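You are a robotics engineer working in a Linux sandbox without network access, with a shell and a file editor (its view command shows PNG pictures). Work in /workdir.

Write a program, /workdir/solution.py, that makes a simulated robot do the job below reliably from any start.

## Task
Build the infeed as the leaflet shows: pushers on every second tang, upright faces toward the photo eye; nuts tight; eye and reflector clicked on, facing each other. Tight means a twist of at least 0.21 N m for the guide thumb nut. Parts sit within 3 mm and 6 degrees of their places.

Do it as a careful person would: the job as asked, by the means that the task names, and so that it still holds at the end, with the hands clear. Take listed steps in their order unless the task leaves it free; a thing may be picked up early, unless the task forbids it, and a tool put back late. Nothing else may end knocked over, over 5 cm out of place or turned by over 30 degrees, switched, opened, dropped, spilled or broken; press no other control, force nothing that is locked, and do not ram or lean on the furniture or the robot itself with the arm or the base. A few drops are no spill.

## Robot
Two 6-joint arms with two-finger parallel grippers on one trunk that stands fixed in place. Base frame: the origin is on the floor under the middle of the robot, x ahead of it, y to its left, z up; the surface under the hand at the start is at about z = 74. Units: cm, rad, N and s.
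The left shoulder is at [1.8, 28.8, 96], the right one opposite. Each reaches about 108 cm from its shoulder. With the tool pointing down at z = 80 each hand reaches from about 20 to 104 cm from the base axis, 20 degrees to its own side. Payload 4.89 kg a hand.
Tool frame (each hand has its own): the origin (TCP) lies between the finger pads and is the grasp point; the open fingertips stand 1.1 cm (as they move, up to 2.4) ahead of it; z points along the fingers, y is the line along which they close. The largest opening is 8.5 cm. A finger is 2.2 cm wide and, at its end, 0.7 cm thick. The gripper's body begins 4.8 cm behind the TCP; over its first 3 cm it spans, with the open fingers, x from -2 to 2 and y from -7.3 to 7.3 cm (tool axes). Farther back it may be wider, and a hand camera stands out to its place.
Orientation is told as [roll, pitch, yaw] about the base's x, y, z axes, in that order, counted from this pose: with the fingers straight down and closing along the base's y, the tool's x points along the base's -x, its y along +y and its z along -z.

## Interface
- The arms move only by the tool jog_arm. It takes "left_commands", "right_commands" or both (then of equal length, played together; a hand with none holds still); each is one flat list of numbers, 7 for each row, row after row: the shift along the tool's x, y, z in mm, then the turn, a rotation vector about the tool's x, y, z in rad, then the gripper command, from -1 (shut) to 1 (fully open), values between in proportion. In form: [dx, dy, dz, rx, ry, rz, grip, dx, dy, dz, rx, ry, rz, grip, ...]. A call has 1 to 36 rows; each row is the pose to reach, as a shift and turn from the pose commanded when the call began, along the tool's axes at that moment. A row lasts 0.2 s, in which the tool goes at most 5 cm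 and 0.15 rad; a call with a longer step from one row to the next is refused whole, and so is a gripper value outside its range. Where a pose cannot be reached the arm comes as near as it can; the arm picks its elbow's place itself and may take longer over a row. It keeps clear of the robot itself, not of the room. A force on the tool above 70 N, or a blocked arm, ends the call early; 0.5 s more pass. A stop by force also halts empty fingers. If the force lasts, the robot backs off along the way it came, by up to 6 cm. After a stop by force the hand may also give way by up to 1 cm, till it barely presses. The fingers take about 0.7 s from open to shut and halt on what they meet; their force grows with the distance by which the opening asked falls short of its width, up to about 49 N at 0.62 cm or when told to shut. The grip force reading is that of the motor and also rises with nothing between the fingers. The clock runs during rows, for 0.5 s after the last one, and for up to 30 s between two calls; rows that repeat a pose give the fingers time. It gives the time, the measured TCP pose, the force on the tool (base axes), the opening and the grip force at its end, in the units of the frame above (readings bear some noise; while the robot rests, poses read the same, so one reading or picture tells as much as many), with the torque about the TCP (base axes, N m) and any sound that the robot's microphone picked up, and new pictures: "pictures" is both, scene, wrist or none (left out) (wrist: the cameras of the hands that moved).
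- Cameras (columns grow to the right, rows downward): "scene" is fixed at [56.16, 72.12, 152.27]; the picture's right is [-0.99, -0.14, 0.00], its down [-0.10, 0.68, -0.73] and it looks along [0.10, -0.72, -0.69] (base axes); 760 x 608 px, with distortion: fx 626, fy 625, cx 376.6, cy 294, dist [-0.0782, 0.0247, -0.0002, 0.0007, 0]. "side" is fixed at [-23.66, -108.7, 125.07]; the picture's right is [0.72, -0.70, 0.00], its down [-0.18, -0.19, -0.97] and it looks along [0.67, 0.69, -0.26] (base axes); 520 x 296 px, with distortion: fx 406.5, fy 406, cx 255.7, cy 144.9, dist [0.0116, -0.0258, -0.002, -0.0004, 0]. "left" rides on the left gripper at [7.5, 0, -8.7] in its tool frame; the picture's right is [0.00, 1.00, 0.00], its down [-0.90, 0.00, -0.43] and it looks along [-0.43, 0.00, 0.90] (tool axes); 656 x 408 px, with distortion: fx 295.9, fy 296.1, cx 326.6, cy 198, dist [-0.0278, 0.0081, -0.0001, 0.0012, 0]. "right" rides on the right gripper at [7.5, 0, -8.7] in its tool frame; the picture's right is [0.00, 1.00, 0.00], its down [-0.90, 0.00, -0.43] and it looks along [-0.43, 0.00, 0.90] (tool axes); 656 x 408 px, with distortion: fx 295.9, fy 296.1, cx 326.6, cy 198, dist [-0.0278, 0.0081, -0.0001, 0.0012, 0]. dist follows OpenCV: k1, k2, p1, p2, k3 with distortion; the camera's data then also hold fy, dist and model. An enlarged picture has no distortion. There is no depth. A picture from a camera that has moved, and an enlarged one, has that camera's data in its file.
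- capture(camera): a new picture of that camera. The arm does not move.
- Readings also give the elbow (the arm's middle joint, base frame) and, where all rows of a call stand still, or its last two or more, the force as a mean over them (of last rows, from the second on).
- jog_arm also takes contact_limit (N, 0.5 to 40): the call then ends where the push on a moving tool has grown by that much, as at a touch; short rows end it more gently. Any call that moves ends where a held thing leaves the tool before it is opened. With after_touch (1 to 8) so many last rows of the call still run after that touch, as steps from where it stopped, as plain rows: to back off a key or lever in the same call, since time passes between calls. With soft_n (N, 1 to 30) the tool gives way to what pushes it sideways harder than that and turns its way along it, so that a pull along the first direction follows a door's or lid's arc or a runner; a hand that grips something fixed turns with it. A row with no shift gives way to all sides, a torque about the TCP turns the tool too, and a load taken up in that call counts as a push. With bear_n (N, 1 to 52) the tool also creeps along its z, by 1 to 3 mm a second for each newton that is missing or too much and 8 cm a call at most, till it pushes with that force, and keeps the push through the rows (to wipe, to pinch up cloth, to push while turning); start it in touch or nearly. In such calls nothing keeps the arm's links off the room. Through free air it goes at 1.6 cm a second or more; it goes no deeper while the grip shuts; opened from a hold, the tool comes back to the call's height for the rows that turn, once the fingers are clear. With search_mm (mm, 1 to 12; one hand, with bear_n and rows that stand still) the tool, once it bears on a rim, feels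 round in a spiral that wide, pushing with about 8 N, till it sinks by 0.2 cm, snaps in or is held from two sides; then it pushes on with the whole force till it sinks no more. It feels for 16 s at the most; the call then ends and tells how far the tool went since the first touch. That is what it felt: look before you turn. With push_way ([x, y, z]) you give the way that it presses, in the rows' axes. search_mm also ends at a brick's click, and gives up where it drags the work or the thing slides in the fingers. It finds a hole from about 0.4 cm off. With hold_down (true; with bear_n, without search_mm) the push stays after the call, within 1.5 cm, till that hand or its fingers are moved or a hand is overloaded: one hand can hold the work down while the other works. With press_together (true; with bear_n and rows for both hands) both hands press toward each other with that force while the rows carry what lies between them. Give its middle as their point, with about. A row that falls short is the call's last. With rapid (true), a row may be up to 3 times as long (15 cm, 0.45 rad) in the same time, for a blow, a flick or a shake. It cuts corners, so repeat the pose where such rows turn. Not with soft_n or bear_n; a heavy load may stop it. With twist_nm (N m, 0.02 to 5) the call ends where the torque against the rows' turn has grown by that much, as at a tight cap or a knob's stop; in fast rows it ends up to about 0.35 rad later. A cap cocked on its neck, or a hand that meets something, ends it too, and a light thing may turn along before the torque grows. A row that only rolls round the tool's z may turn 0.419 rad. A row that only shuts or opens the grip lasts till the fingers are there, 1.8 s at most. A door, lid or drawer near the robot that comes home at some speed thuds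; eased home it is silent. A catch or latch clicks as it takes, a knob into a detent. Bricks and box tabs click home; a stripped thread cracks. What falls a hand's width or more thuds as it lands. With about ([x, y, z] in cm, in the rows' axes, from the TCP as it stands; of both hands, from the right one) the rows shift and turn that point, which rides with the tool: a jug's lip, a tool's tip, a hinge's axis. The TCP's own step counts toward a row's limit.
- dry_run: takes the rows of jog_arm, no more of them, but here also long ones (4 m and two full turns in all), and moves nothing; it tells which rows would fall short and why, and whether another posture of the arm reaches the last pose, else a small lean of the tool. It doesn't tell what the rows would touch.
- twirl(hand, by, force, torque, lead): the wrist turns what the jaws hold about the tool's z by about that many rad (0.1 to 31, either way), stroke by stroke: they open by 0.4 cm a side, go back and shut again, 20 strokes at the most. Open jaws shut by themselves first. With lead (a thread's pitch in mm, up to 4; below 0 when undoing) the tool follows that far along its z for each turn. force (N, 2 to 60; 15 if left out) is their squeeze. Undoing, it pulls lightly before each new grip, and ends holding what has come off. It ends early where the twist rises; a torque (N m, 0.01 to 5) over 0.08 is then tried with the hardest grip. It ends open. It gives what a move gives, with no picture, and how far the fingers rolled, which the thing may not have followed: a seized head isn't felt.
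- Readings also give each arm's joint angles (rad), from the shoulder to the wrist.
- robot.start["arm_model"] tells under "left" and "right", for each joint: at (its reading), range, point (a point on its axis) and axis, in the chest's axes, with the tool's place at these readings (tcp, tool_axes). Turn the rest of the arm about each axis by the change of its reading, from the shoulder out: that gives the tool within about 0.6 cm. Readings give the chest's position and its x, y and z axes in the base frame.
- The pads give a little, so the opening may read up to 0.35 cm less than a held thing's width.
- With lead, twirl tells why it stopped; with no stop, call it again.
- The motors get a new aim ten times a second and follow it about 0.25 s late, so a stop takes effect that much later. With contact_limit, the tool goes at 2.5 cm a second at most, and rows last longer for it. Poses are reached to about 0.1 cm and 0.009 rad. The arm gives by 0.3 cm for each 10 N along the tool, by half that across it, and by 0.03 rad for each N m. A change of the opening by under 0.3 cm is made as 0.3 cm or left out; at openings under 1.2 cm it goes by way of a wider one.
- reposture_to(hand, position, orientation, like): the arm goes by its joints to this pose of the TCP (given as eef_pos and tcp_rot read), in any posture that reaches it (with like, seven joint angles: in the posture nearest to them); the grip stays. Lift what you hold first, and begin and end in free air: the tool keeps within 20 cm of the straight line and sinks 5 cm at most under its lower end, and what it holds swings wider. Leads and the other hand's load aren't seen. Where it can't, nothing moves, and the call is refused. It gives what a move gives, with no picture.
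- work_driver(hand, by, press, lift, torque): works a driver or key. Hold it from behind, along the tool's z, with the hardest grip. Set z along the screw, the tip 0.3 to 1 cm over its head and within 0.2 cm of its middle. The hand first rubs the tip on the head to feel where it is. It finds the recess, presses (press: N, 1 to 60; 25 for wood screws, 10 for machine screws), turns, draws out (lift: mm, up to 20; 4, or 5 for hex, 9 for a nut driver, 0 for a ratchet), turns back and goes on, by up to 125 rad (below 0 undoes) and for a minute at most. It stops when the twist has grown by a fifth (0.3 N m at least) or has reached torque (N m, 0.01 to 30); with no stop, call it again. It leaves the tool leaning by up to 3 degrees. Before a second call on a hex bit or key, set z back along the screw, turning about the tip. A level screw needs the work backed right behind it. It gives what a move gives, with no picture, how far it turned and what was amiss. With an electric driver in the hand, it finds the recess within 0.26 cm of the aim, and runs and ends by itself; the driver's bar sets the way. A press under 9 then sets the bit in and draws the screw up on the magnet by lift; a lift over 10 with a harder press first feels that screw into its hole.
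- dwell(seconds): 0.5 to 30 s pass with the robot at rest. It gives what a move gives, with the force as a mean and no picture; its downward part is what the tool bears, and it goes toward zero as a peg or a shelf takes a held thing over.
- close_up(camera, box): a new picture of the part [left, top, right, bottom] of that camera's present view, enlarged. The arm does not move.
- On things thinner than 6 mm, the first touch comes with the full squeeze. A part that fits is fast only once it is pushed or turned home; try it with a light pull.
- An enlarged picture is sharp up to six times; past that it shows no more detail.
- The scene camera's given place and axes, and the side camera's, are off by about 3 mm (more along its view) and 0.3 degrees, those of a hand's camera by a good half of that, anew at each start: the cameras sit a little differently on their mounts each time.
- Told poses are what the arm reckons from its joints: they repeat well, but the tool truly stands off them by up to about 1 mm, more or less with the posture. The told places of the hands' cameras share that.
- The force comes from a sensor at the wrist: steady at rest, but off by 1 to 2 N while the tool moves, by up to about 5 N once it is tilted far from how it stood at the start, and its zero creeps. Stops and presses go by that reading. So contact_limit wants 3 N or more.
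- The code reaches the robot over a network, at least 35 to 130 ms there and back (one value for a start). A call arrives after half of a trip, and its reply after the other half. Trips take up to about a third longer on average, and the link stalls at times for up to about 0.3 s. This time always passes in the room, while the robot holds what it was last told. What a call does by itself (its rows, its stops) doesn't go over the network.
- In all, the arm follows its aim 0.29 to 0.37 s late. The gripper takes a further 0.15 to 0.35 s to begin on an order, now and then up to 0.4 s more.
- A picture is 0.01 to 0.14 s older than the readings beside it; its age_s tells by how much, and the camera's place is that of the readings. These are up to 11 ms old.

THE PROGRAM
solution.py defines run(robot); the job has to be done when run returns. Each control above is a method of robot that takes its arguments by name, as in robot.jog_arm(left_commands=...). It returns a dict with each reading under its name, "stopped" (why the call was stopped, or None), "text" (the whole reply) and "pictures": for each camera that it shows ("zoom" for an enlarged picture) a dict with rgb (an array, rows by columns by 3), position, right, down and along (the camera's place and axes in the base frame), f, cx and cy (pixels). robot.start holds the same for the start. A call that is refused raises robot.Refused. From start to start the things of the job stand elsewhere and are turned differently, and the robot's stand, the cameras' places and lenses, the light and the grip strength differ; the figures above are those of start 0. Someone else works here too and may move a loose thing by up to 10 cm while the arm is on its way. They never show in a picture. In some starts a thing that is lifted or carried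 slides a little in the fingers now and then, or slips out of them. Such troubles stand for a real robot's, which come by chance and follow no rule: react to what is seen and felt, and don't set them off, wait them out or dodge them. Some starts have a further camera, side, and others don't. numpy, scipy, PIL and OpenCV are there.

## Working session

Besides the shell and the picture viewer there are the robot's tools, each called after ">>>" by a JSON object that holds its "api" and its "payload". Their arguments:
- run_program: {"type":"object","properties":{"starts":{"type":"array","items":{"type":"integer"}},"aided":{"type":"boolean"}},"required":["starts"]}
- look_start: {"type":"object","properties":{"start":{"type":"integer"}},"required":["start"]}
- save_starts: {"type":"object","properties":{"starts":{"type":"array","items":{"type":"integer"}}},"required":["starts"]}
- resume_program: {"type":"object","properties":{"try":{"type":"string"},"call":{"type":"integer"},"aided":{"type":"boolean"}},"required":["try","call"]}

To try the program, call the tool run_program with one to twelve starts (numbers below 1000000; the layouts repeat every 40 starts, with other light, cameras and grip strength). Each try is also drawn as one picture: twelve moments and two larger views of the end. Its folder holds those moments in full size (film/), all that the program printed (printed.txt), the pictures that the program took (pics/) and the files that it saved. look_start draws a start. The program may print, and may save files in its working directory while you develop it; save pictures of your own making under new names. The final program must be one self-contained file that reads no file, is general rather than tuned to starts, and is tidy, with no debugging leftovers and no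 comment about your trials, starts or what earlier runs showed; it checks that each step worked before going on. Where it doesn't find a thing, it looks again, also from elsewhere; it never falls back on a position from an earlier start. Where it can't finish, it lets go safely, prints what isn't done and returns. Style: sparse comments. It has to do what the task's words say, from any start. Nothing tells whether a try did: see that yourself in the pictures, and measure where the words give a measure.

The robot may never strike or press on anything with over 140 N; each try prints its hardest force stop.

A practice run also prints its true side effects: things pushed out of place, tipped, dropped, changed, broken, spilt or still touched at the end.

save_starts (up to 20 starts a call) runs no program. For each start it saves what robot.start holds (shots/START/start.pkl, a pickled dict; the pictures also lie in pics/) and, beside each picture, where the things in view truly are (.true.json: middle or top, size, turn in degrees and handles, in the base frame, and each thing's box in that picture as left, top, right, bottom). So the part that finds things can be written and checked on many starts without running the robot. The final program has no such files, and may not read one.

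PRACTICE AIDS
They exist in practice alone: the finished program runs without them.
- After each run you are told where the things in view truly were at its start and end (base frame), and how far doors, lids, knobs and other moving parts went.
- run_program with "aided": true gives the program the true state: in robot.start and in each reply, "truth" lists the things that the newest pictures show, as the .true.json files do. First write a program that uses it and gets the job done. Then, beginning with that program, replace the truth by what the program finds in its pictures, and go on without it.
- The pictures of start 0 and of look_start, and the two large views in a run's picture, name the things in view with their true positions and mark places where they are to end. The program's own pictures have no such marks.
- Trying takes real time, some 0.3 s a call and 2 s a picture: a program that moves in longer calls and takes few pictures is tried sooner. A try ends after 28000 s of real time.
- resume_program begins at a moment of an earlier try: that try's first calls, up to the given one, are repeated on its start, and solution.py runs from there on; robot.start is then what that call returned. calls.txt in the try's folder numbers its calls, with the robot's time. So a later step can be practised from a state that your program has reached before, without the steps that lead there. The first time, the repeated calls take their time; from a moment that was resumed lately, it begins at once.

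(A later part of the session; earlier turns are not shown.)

```bash
cd /workdir && ls -la . dev tmp runs && cat dev/a_geom.py dev/b_shape.py dev/c_parts.py
```

```text
.:
total 40
drwxr-xr-x  8 agent agent 4096 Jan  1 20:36 .
drwxr-xr-x 22 root  root  4096 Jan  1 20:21 ..
drwxr-xr-x  2 agent agent 4096 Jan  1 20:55 dev
drwxr-xr-x  2 agent agent 4096 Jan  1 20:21 pics
drwxr-xr-x 15 agent agent 4096 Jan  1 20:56 runs
drwxr-xr-x 42 agent agent 4096 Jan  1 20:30 shots
-rw-r--r--  1 agent agent 6073 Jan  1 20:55 solution.py
drwxr-xr-x  3 agent agent 4096 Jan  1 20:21 start0
drwxr-xr-x  2 agent agent 4096 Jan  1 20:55 tmp

dev:
total 64
drwxr-xr-x 2 agent agent  4096 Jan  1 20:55 .
drwxr-xr-x 8 agent agent  4096 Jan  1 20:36 ..
-rw-r--r-- 1 agent agent  1625 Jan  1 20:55 a_geom.py
-rw-r--r-- 1 agent agent  3853 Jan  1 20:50 b_shape.py
-rw-r--r-- 1 agent agent  2340 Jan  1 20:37 base0.py
-rw-r--r-- 1 agent agent  6074 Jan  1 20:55 c_parts.py
-rw-r--r-- 1 agent agent  1874 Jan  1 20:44 d_kin.py
-rw-r--r-- 1 agent agent  8756 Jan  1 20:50 e_fit.py
-rw-r--r-- 1 agent agent 14583 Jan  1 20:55 f_scene.py
-rw-r--r-- 1 agent agent  2171 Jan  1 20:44 x_explore.py

runs:
total 60
drwxr-xr-x 15 agent agent 4096 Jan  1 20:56 .
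drwxr-xr-x  8 agent agent 4096 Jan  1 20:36 ..
drwxr-xr-x  3 agent agent 4096 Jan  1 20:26 002_start1
drwxr-xr-x  4 agent agent 4096 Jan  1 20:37 004_start0
drwxr-xr-x  4 agent agent 4096 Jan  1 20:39 005_start0
drwxr-xr-x  4 agent agent 4096 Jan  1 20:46 006_start0
drwxr-xr-x  4 agent agent 4096 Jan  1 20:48 007_start0
drwxr-xr-x  4 agent agent 4096 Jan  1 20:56 008_start16
drwxr-xr-x  4 agent agent 4096 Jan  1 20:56 008_start17
drwxr-xr-x  4 agent agent 4096 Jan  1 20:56 008_start19
drwxr-xr-x  4 agent agent 4096 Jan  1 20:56 008_start25
drwxr-xr-x  4 agent agent 4096 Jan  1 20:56 008_start27
drwxr-xr-x  4 agent agent 4096 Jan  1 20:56 008_start5
drwxr-xr-x  4 agent agent 4096 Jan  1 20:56 008_start6
drwxr-xr-x  4 agent agent 4096 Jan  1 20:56 008_start9

tmp:
total 25584
drwxr-xr-x 2 agent agent    4096 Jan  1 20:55 .
drwxr-xr-x 8 agent agent    4096 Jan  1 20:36 ..
-rw-r--r-- 1 agent agent 3442822 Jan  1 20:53 a.png
-rw-r--r-- 1 agent agent 2467153 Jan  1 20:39 b.png
-rw-r--r-- 1 agent agent 2572453 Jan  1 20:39 c.png
-rw-r--r-- 1 agent agent    2542 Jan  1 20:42 conv.pkl
-rw-r--r-- 1 agent agent    1376 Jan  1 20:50 convfit.pkl
-rw-r--r-- 1 agent agent    1450 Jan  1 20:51 convfit2.pkl
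-rw-r--r-- 1 agent agent    1588 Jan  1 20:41 convrange.py
-rw-r--r-- 1 agent agent    4509 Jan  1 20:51 dims.py
-rw-r--r-- 1 agent agent    3083 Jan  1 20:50 dims2.py
-rw-r--r-- 1 agent agent    1315 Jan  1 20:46 g.py
-rw-r--r-- 1 agent agent     774 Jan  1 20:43 k.py
-rw-r--r-- 1 agent agent  228867 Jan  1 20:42 lay.png
-rw-r--r-- 1 agent agent 2808167 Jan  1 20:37 leafm.png
-rw-r--r-- 1 agent agent    1600 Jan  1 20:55 lib.py
-rw-r--r-- 1 agent agent 2891391 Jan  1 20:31 m0.png
-rw-r--r-- 1 agent agent 3015362 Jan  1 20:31 m16.png
-rw-r--r-- 1 agent agent 2974421 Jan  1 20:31 m24.png
-rw-r--r-- 1 agent agent 2868522 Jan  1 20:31 m32.png
-rw-r--r-- 1 agent agent 2829511 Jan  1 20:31 m8.png
-rw-r--r-- 1 agent agent     677 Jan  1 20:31 mont.py
-rw-r--r-- 1 agent agent    1229 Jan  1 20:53 orth.py
-rw-r--r-- 1 agent agent    1179 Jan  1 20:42 plot.py
-rw-r--r-- 1 agent agent     317 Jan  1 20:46 show.py
-rw-r--r-- 1 agent agent     813 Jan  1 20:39 tile.py
-rw-r--r-- 1 agent agent     709 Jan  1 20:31 tr.py
-rw-r--r-- 1 agent agent     579 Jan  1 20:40 tri.py
"""Builds the infeed: pushers, wear strips, side guides, thumb nuts, photo eye and reflector.

Lengths are in cm, poses are 4 x 4 matrices in the base frame.
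"""
import functools
import itertools

import cv2
import numpy as np
from scipy import ndimage
from scipy.spatial import ConvexHull
from scipy.spatial.transform import Rotation

HANDS = ("left", "right")
X, Y, Z = np.eye(3)
TOOL_DOWN = np.diag([-1.0, 1.0, -1.0])
TABLE = 74.0


# ---------------------------------------------------------------- geometry

def rot(vector):
    return cv2.Rodrigues(np.asarray(vector, float))[0]


def rotvec(matrix):
    return Rotation.from_matrix(matrix[:3, :3]).as_rotvec()


def pose(place=(0, 0, 0), turn=None):
    T = np.eye(4)
    T[:3, 3] = place
    if turn is not None:
        T[:3, :3] = turn
    return T


def inv(T):
    return pose(-T[:3, :3].T @ T[:3, 3], T[:3, :3].T)


def apply(T, points):
    return np.asarray(points, float) @ T[:3, :3].T + T[:3, 3]


def shifted(T, by):
    return pose(T[:3, 3] + by, T[:3, :3])


def unit(v):
    return v / (np.linalg.norm(v, axis=-1, keepdims=True) + 1e-12)


def wrap(angle):
    return (angle + np.pi) % (2 * np.pi) - np.pi


def heading(v):
    return np.arctan2(v[1], v[0])


def lean_between(a, b):
    """Rotation vector of the shortest turn from direction a to direction b."""
    axis = np.cross(a, b)
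    return unit(axis) * np.arctan2(np.linalg.norm(axis), a @ b)


def tool_turn(yaw, lean=(0, 0, 0)):
    return rot(lean) @ rot(Z * yaw) @ TOOL_DOWN


def yaw_and_lean(T):
    lean = lean_between(-Z, T[:3, 2])
    return heading(-(rot(-lean) @ T[:3, 0])), lean


# ---------------------------------------------------------------- shapes

class Shape:
    """Convex prisms with points sampled along their edges."""

    def __init__(self, spacing):
        self.spacing = spacing
        self.planes, self.boxes, self.solids, self.samples = [], [], [], []

    def edge(self, a, b, face, other, weight, outline_only=False):
        count = int(np.linalg.norm(b - a) / self.spacing + 0.637) or 1
        for t in (np.arange(count) + 0.5) / count:
            self.samples.append([*(a + t * (b - a)), *unit(b - a), *face, *other, weight, outline_only])

    def prism(self, outline, low, high, frame=np.eye(4), weight=1.0, smooth=False, open_foot=False):
        outline = np.asarray(outline, float)
        foot, top = (apply(frame, np.c_[outline, np.full(len(outline), z)]) for z in (low, high))
        up = frame[:3, 2]
        sides = unit(np.cross(np.roll(foot, -1, 0) - foot, up))
        for i in range(len(outline) if weight else 0):
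            self.edge(top[i - 1], top[i], up, sides[i - 1], weight)
            self.edge(foot[i], top[i], sides[i - 1], sides[i], weight, smooth)
            if not open_foot:
                self.edge(foot[i - 1], foot[i], -up, sides[i - 1], weight)
        normals = np.vstack([sides, up, -up])
        self.planes.append(np.c_[normals, np.sum(normals * np.vstack([foot, top[0], foot[0]]), 1)])
        self.solids.append(np.vstack([foot, top]))
        least, most = np.r_[outline.min(0), low], np.r_[outline.max(0), high]
        self.boxes.append((frame @ pose((least + most) / 2), (most - least) / 2))
        return self

    def box(self, xs, ys, zs, **options):
        (x0, x1), (y0, y1) = sorted(xs), sorted(ys)
        return self.prism([(x0, y0), (x1, y0), (x1, y1), (x0, y1)], *zs, **options)

    def rod(self, x, y, radius, zs, sides=24, **options):
        turns = np.arange(sides) * 2 * np.pi / sides
        return self.prism(np.c_[np.cos(turns), np.sin(turns)] * radius + [x, y], *zs, smooth=True, **options)

    def mark(self, corners, normal, weight=1.0):
        corners = np.asarray(corners, float)
        for a, b in zip(np.roll(corners, 1, 0), corners):
            self.edge(a, b, normal, normal, weight)
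        return self

    def ring(self, centre, radius, normal=Z, weight=1.0):
        turns = np.arange(24) * np.pi / 12
        return self.mark(np.c_[np.cos(turns), np.sin(turns), 0 * turns] * radius + centre, normal, weight)

    def done(self):
        table = np.array(self.samples).reshape(-1, 14)
        self.points, self.tangents, self.faces, self.others = (table[:, i:i + 3] for i in (0, 3, 6, 9))
        self.weights, self.outline_only = table[:, 12], table[:, 13] > 0
        self.corners = np.vstack(self.solids)
        self.middle = (self.corners.min(0) + self.corners.max(0)) / 2
        self.radius = np.linalg.norm(self.corners - self.middle, axis=1).max()
        self.frames = np.array([frame for frame, _ in self.boxes])
        self.halves = np.array([half for _, half in self.boxes])
        return self

    def hides(self, T, eye, points, grow=0.0):
        """Which of the points this shape, standing at T, hides from the eye."""
        eye, points = apply(inv(T), eye), apply(inv(T), points)
        hidden = np.zeros(len(points), bool)
        rays = points - eye
        near = np.linalg.norm(np.cross(unit(rays), self.middle - eye), axis=1) < self.radius + 2 * abs(grow)
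        if near.any():
            for planes in self.planes:
                rate = rays[near] @ planes[:, :3].T
                t = (planes[:, 3] + grow - planes[:, :3] @ eye) / np.where(rate == 0, 1e-12, rate)
                enter = np.maximum(np.where(rate < 0, t, -np.inf).max(1), 0)
                leave = np.minimum(np.where(rate >= 0, t, np.inf).min(1), 1)
                hidden[near] |= enter < leave
        return hidden


# ---------------------------------------------------------------- the kit
# Conveyor frame: origin on the deck at the middle tang, x toward the photo eye, y toward the eye's side.
# Part frames: origin under the socket or between the holes, z up as built, x the way the part faces.

DECK = 4.4
TANG_PITCH = 3.81
STUD = np.array([8.5, 3.5, 2.6])
PEG = np.array([16.2, 4.0, 2.5])
ACROSS_Y = pose(turn=rot(X * np.pi / 2))
ALONG_X = pose(turn=np.column_stack([Y, Z, X]))
HALF_TURN = pose(turn=rot(Z * np.pi))
SIGNS = ((1, 1), (-1, 1), (-1, -1), (1, -1))


def rectangle(x, y, z, half_x, half_y):
    return [(x + i * half_x, y + j * half_y, z) for i, j in SIGNS]


def conveyor_shape():
    shape = Shape(0.25)
    for side in (1, -1):
        y = side * PEG[1]
        shape.box((-14.42, 17.9), (side * 1.03, side * 5.97), (-2.5, 0), weight=0.2)
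        shape.box((PEG[0] - 1.07, PEG[0] + 1.07), (y - 1.08, y + 1.08), (0, 1.26))
        shape.box((PEG[0] - 0.42, PEG[0] + 0.42), (y - 0.42, y + 0.42), (1.26, PEG[2] - 0.1), weight=0)
        shape.mark(rectangle(PEG[0], y, PEG[2], 0.3, 0.3), Z, 2)
    for i, j in SIGNS:
        shape.rod(i * STUD[0], j * STUD[1], 0.4, (0, STUD[2] - 0.1), sides=8, weight=0)
        shape.ring(STUD * [i, j, 1], 0.3)
    for x in np.arange(-3, 4) * TANG_PITCH:
        shape.mark(rectangle(x, 0, -0.22, 1.19, 0.8), Z)
        shape.box((x - 0.5, x + 0.5), (-0.2, 0.2), (-0.22, 1.22), weight=0.5)
        shape.mark(rectangle(x, 0, 1.41, 0.4, 0.1), Z)
    shape.box((-14.4, 17.9), (-1.03, 1.03), (-2.5, -0.3), weight=0)
    for x in (-10.9, 14.4):
        shape.box((x - 1.5, x + 1.5), (-5.5, 5.5), (-DECK, -2.5), weight=0)
        shape.box((x - 1.5, x + 1.5), (-8.6, 8.6), (-DECK, 0.4 - DECK), weight=0)
        for y in (-7.3, 7.3):
            shape.rod(x, y, 0.8, (-DECK, 1.1 - DECK), sides=8, weight=0)
    return shape.done()


def leaflet_shape():
    sheet = pose((0, -9.4, 0.2), rot(-X * 0.5))
    shape = Shape(1.0).box((-21, 21), (0, 0.2), (0, 30), frame=sheet)
    shape.box((-21, 21), (-9.2, 9.65), (0, 0.3), weight=0)
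    return shape.box((-15, 15), (0.3, 10), (6, 28), frame=sheet, weight=0).done()


def finger_reach(gap):
    """How far the fingertips stand ahead of the TCP."""
    return np.sqrt(5.75 ** 2 - (gap / 2 - 0.565) ** 2) - 3.33


@functools.lru_cache(maxsize=None)
def gripper_shape(gap):
    tip, inner = finger_reach(gap), gap / 2
    shape = Shape(1.0)
    for side in (1, -1):
        shape.box((-1.1, 1.1), (side * inner, side * (inner + 0.72)), (tip - 1, tip), weight=0)
        shape.box((-1.1, 1.1), (side * inner, side * (inner + 1.42)), (tip - 4, tip - 0.7), weight=0)
        shape.box((-1.9, 1.9), (side * max(inner - 1, 0), side * (inner + 3.3)), (-6, tip - 3.9), weight=0)
    shape.box((-2, 2), (-7.3, 7.3), (-9.5, -4.8), weight=0)
    shape.box((-5.6, 3.8), (-4.3, 4.3), (-21, -7.8), weight=0)
    shape.box((-6.5, 6.5), (-6.5, 6.5), (-30, -18), weight=0)
    shape.box((3.8, 9.8), (-2.2, 2.2), (-12.2, -8.9), weight=0)
    return shape.done()


class Kind:
    """One sort of part.

    grips: closing axis, width, a point between the faces, and how far past it the fingertips go.
    rests: the direction that points down as it may lie, and how many turns it then is from upright.
    """

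    def __init__(self, name, shape, paints, grips, rests, twins=(), turned=False):
        self.name, self.shape, self.paints, self.grips = name, shape.done(), paints, grips
        self.twins, self.turned = [np.eye(4), *twins], turned
        self.long = self.shape.radius > 10
        self.rests = [(unit(np.array(down, float)), turns) for down, turns in rests]

    def lying(self, down, place, yaw):
        """Its pose on the table with its middle over `place`."""
        turn = rot(Z * yaw) @ (rot(lean_between(down, -Z)) if down[2] < 0.999 else rot(X * np.pi))
        middle = turn @ self.shape.middle
        return pose((place[0] - middle[0], place[1] - middle[1], TABLE - (self.shape.corners @ turn[2]).min()), turn)

    def rest(self, T):
        return max(self.rests, key=lambda rest: -rest[0] @ T[2, :3])


CONVEYOR, LEAFLET = conveyor_shape(), leaflet_shape()
PUSHER = Kind(
    "pusher",
    Shape(0.15).prism([(-1.08, 0), (1.08, 0), (1.08, 4.56), (0.49, 4.56), (-1.08, 2.12)], -0.79, 0.79, ACROSS_Y),
    ["orange"], [(Y, 1.6, (0, 0, 2.1), 0.5), (X, 2.2, (0, 0, 1.2), 0.7)],
    [(-Z, 0), (Y, 1), (-Y, 1), (X, 1), (-X, 1), ((-2.44, 0, 1.57), 2)])
STRIP = Kind(
    "wear strip",
    Shape(0.3).box((-13.48, 13.48), (-2.39, 2.39), (0, 1.19)).ring((8.5, 0, 1.19), 0.6).ring((-8.5, 0, 1.19), 0.6),
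    ["green"], [(Y, 4.8, (0, 0, 0.6), 0.3)], [(-Z, 0)], [HALF_TURN])
GUIDE = Kind(
    "side guide",
    Shape(0.3).box((-13.5, 13.5), (-1.25, 1.37), (0, 0.37)).box((-13.5, 13.5), (1.37, 1.74), (0, 2.05))
    .ring((8.5, 0, 0.37), 0.5).ring((-8.5, 0, 0.37), 0.5),
    ["pale", "pale"], [(Y, 0.4, (0, 1.555, 1.3), 0.55)], [(-Z, 0)])
NUT = Kind(
    "thumb nut",
    Shape(0.15).rod(0, 0, 1.39, (2.15, 3.18)).rod(0, 0, 0.79, (0, 2.15)).ring((0, 0, 3.18), 0.48),
    ["dark", "dark"], [(Y, 2.8, (0, 0, 2.65), 0.55)], [(-Z, 0), ((2.15, 0, -0.6), 1), (X, 1), (Z, 2)], turned=True)
EYE = Kind(
    "photo eye",
    Shape(0.15).box((-1.19, 1.19), (-1.18, 1.18), (0, 3.59)).rod(0, 2.35, 0.72, (1.19, 1.6), frame=ALONG_X, weight=2)
    .rod(0, 2.57, 0.36, (-1.98, -1.19), frame=ALONG_X, weight=2).mark(rectangle(0, 0, 0, 0.56, 0.56), -Z, 2),
    ["blue", "dark", "pale"],
    [(Y, 2.4, (0, 0, 2.0), 0.6), (X, 3.6, (-0.19, 0, 2.5), 0.6), (Z, 3.6, (0, 0, 1.8), 0.6)],
    [(Y, 1), (-Y, 1), (-Z, 0), (Z, 2), ((1.63, 0, -0.41), 1), ((-2.21, 0, -0.79), 1)])
REFLECTOR = Kind(
    "reflector",
    Shape(0.15).box((-0.88, 0.88), (-1.19, 1.19), (0, 3.59)).box((0.88, 1.23), (-0.99, 0.99), (1.21, 3.38), weight=2)
    .mark(rectangle(0, 0, 0, 0.56, 0.56), -Z, 2),
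    ["pale", "red"],
    [(Y, 2.4, (0, 0, 2.0), 0.6), (X, 2.15, (0.18, 0, 2.3), 0.6), (Z, 3.6, (0, 0, 1.8), 0.6)],
    [(-X, 1), (-Z, 0), (Y, 1), (-Y, 1), (X, 1), (Z, 2)])
KIT = {PUSHER: 4, STRIP: 2, GUIDE: 2, NUT: 4, EYE: 1, REFLECTOR: 1}
```

```bash
cd /workdir && cat dev/d_kin.py dev/e_fit.py
```

```text
# ---------------------------------------------------------------- arm kinematics

class Kinematics:
    """Closed-form reach and wrist angle of one arm, in its elbow-up posture."""

    def __init__(self, start, hand):
        model = start["arm_model"][hand]
        point = np.array(model["point"]) + start["chest position"]
        axis = np.array(model["axis"])
        tcp = np.array(model["tcp"]) + start["chest position"]
        tool = np.array(model["tool_axes"])
        across = axis[1]

        def span(a, b):
            return np.linalg.norm(np.cross(a - b, across))

        self.base = point[0]
        self.side = (point[5] - point[0]) @ across
        self.upper, self.fore = span(point[3], point[1]), span(point[4], point[3])
        self.link = abs((point[6] - point[5]) @ axis[5])
        self.length = (tcp - point[5]) @ tool[2]
        self.limit = model["range"][6][1]

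    def solve(self, T):
        """Spare reach in cm, the wrist's roll from its middle, and the wrist's bend from straight."""
        centre = T[:3, 3] - self.length * T[:3, 2] - self.base
        radius = max(np.hypot(centre[0], centre[1]), abs(self.side) + 1e-6)
        swing = heading(centre) - np.arcsin(self.side / radius)
        across = np.array([-np.sin(swing), np.cos(swing), 0.0])
        ahead = np.cross(T[:3, 2], across)
        bend = np.linalg.norm(ahead)
        ahead /= bend + 1e-9
        wrist = centre - self.link * ahead - self.side * across
        stretch = np.linalg.norm(wrist)
        roll = np.arctan2(ahead @ T[:3, 1], -ahead @ T[:3, 0])
        return min(self.upper + self.fore - stretch, stretch - 25), -roll, bend

    def spare(self, T):
        """Spare reach in cm; negative where the arm cannot take this pose."""
        spare, roll, bend = self.solve(T)
        return spare if abs(roll) < self.limit - 0.06 and bend > 0.4 else -10.0


# ---------------------------------------------------------------- fitting shapes to pictures

class View:
    """A picture with its camera, and what the grippers may hide in it."""

    def __init__(self, picture, correction=np.eye(4), blockers=()):
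        self.rgb = picture["rgb"].astype(np.float32)
        axes = np.column_stack([picture["right"], picture["down"], picture["along"]])
        self.told = pose(picture["position"], Rotation.from_matrix(axes).as_matrix())
        self.T = self.told @ correction
        self.focal = np.array([picture["f"], picture.get("fy", picture["f"])])
        self.centre = np.array([picture["cx"], picture["cy"]])
        self.dist = np.array(picture.get("dist", np.zeros(5)), float)
        self.size = np.array(self.rgb.shape[1::-1])
        self.blockers = list(blockers)

    def pixels(self, local):
        x, y = np.moveaxis(local[..., :2] / np.maximum(local[..., 2:], 0.05), -1, 0)
        k1, k2, p1, p2, k3 = self.dist
        r2 = np.minimum(x * x + y * y, 4.0)
        gain = 1 + r2 * (k1 + r2 * (k2 + r2 * k3))
        bent = [x * gain + 2 * p1 * x * y + p2 * (r2 + 2 * x * x), y * gain + p1 * (r2 + 2 * y * y) + 2 * p2 * x * y]
        return np.stack(bent, -1) * self.focal + self.centre

    def project(self, points):
        return self.pixels(apply(inv(self.T), points))

    def ground(self, pixels, height):
        """Where the rays through these pixels meet a level plane."""
        lens = np.array([[self.focal[0], 0, self.centre[0]], [0, self.focal[1], self.centre[1]], [0, 0, 1]])
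        flat = cv2.undistortPoints(np.asarray(pixels, float).reshape(-1, 1, 2), lens, self.dist)[:, 0]
        rays = np.c_[flat, np.ones(len(flat))] @ self.T[:3, :3].T
        return self.T[:3, 3] + rays * (height - self.T[2, 3]) / np.minimum(rays[:, 2:], -1e-3)

    def sample(self, pixels, image=None):
        pixels = np.asarray(pixels, np.float32)
        return cv2.remap(self.rgb if image is None else image, pixels[..., 0], pixels[..., 1], cv2.INTER_LINEAR,
                         borderMode=cv2.BORDER_REPLICATE)

    def sees(self, points, others=(), margin=3):
        pixels = self.project(points)
        seen = np.all((pixels > margin) & (pixels < self.size - 1 - margin), -1)
        for shape, T in [*self.blockers, *others]:
            if seen.any():
                seen[seen] = ~shape.hides(T, self.T[:3, 3], points[seen], 0.06)
        return seen


class Edges:
    """The contrast across each visible edge point of a shape, out to `reach` on either side."""

    def __init__(self, view, shape, T, reach, others=()):
        self.view = view
        eye = apply(inv(T), view.T[:3, 3])
        sight = unit(eye - shape.points)
        facing = np.sum(sight * shape.faces, 1), np.sum(sight * shape.others, 1)
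        most, least = np.maximum(*facing), np.minimum(*facing)
        keep = np.where(shape.outline_only, (most > 0) & (least <= 0), most > 0.03)
        keep &= np.abs(np.sum(sight * shape.tangents, 1)) < 0.95
        lifted = apply(T, shape.points + 0.08 * unit(shape.faces + shape.others))
        keep[keep] = view.sees(lifted[keep], others)
        keep[keep] = ~shape.hides(T, view.T[:3, 3], lifted[keep])
        self.count = int(keep.sum())
        if not self.count:
            return
        self.points, self.weights = shape.points[keep], shape.weights[keep]
        local = apply(inv(view.T) @ T, self.points)
        self.scale = view.focal[0] / np.median(local[:, 2])
        self.start = view.pixels(local)
        along = unit(view.project(apply(T, self.points + 0.01 * shape.tangents[keep])) - self.start)
        self.across = along[:, ::-1] * [1, -1]
        self.span = int(reach * self.scale) + 4
        steps = np.arange(-self.span - 1, self.span + 2)
        line = self.start[:, None] + steps[:, None] * self.across[:, None]
        profile = sum(view.sample(line + s * along[:, None]) for s in (-2, -1, 0, 1, 2)) / 5
        profile = ndimage.gaussian_filter1d(profile, 0.7, axis=1, mode="nearest")
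        self.slope = np.linalg.norm(profile[:, 2:] - profile[:, :-2], axis=2)
        contrast = self.slope / (np.linalg.norm(profile[:, 1:-1], axis=2) + 50)
        peak = self.slope >= ndimage.maximum_filter1d(self.slope, 3, axis=1)
        peak[:, [0, -1]] = False
        self.strength = peak * contrast ** 2 / (contrast ** 2 + 0.07 ** 2)

    def offsets(self, T, camera=None):
        moved = self.view.pixels(apply(inv(self.view.T if camera is None else camera) @ T, self.points))
        return np.sum((moved - self.start) * self.across, 1)

    def nearest(self, expected, width):
        """Sub-pixel offset and weight of the best edge near each expected offset."""
        steps = np.arange(-self.span, self.span + 1)
        merit = self.strength * np.sqrt(self.slope) * np.exp(-0.5 * ((steps - expected[:, None]) / width) ** 2)
        rows, best = np.arange(self.count), np.clip(merit.argmax(1), 1, 2 * self.span - 1)
        a, b, c = (self.slope[rows, best + i] for i in (-1, 0, 1))
        fine = np.clip(0.5 * (c - a) / np.maximum(2 * b - a - c, 1e-6), -0.5, 0.5)
        return steps[best] + fine, self.strength[rows, best] * self.weights


def robust_solve(groups, predict, prior, widths=(0.06, 0.04, 0.03)):
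    """Parameters that bring predict(edges, parameters) onto the edges found; `prior` holds their spreads."""
    values = np.zeros(len(prior))
    step = np.eye(len(prior)) * 1e-4
    for width in widths:
        found = [g.nearest(predict(g, values), max(width * g.scale, 1.0)) for g in groups]
        for _ in range(3):
            normal = np.diag(1 / np.square(prior))
            pull = -normal @ values
            for g, (target, weight) in zip(groups, found):
                now = predict(g, values)
                slopes = np.stack([predict(g, values + s) - now for s in step], 1) / 1e-4
                spread = max(width * g.scale / 2, 0.5)
                weight = weight / (1 + ((target - now) / spread) ** 2) / (4 * spread ** 2)
                normal += slopes.T @ (slopes * weight[:, None])
                pull += slopes.T @ (weight * (target - now))
            values = values + np.linalg.solve(normal, pull)
    return values


def agreement(groups, T):
    """Share of the visible edge points that lie on an edge of the picture."""
    hit = total = 0.0
    for g in groups:
        now = g.offsets(T)
        width = max(0.04 * g.scale, 1.0)
        target, weight = g.nearest(now, width)
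        hit += np.sum(weight * np.exp(-0.5 * ((target - now) / width) ** 2))
        total += g.weights.sum()
    return hit / max(total, 1e-9)


def fit(views, shape, T, freedom, others=(), frame=None):
    """Moves a shape from T onto its edges in the views. Gives the pose, the agreement and the number of points.

    `freedom` is how far it may shift along and turn about the axes of `frame` (level, at its middle, if left out).
    """
    freedom = np.asarray(freedom, float)
    free = np.flatnonzero(freedom)
    frame = pose(apply(T, shape.middle)) if frame is None else frame
    lever = np.where(free < 3, 1.0, shape.radius)

    def moved(T, values):
        twist = np.zeros(6)
        twist[free] = values
        return frame @ pose(twist[:3], rot(twist[3:])) @ inv(frame) @ T

    def look(T, reach):
        return [g for g in (Edges(view, shape, T, reach, others) for view in views) if g.count]

    span = freedom[free] * lever
    for _ in range(2):
        groups = look(T, np.linalg.norm(span))
        if not groups:
            return T, 0.0, 0
        pitch = max(np.sort(span)[-3:].max() / 7, 0.03)
        axes = [np.arange(-int(s / pitch), int(s / pitch) + 1) * pitch for s in span]
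        grid = np.stack(np.meshgrid(*axes), -1).reshape(-1, len(free)) / lever
        score = -0.01 * np.linalg.norm(grid / freedom[free], axis=1) * sum(g.weights.sum() for g in groups)
        for g in groups:
            slopes = np.stack([g.offsets(moved(T, s)) for s in np.eye(len(free)) * 1e-3], 1) / 1e-3
            blur = max(0.6 * pitch * g.scale, 0.8)
            soft = np.minimum(ndimage.gaussian_filter1d(g.strength, blur, axis=1) * blur * 2.5,
                              ndimage.maximum_filter1d(g.strength, 2 * int(2 * blur) + 1, axis=1))
            index = np.clip(np.rint(grid @ slopes.T).astype(int) + g.span, 0, 2 * g.span)
            score += soft[np.arange(g.count), index] @ g.weights
        T = moved(T, grid[score.argmax()])
        if pitch < 0.07:
            break
        span = np.minimum(span, 1.5 * pitch)
    groups = look(T, 0.15)
    if not groups:
        return T, 0.0, 0
    T = moved(T, robust_solve(groups, lambda g, values: g.offsets(moved(T, values)), freedom[free] / 2))
    return T, agreement(groups, T), sum(g.count for g in groups)
```

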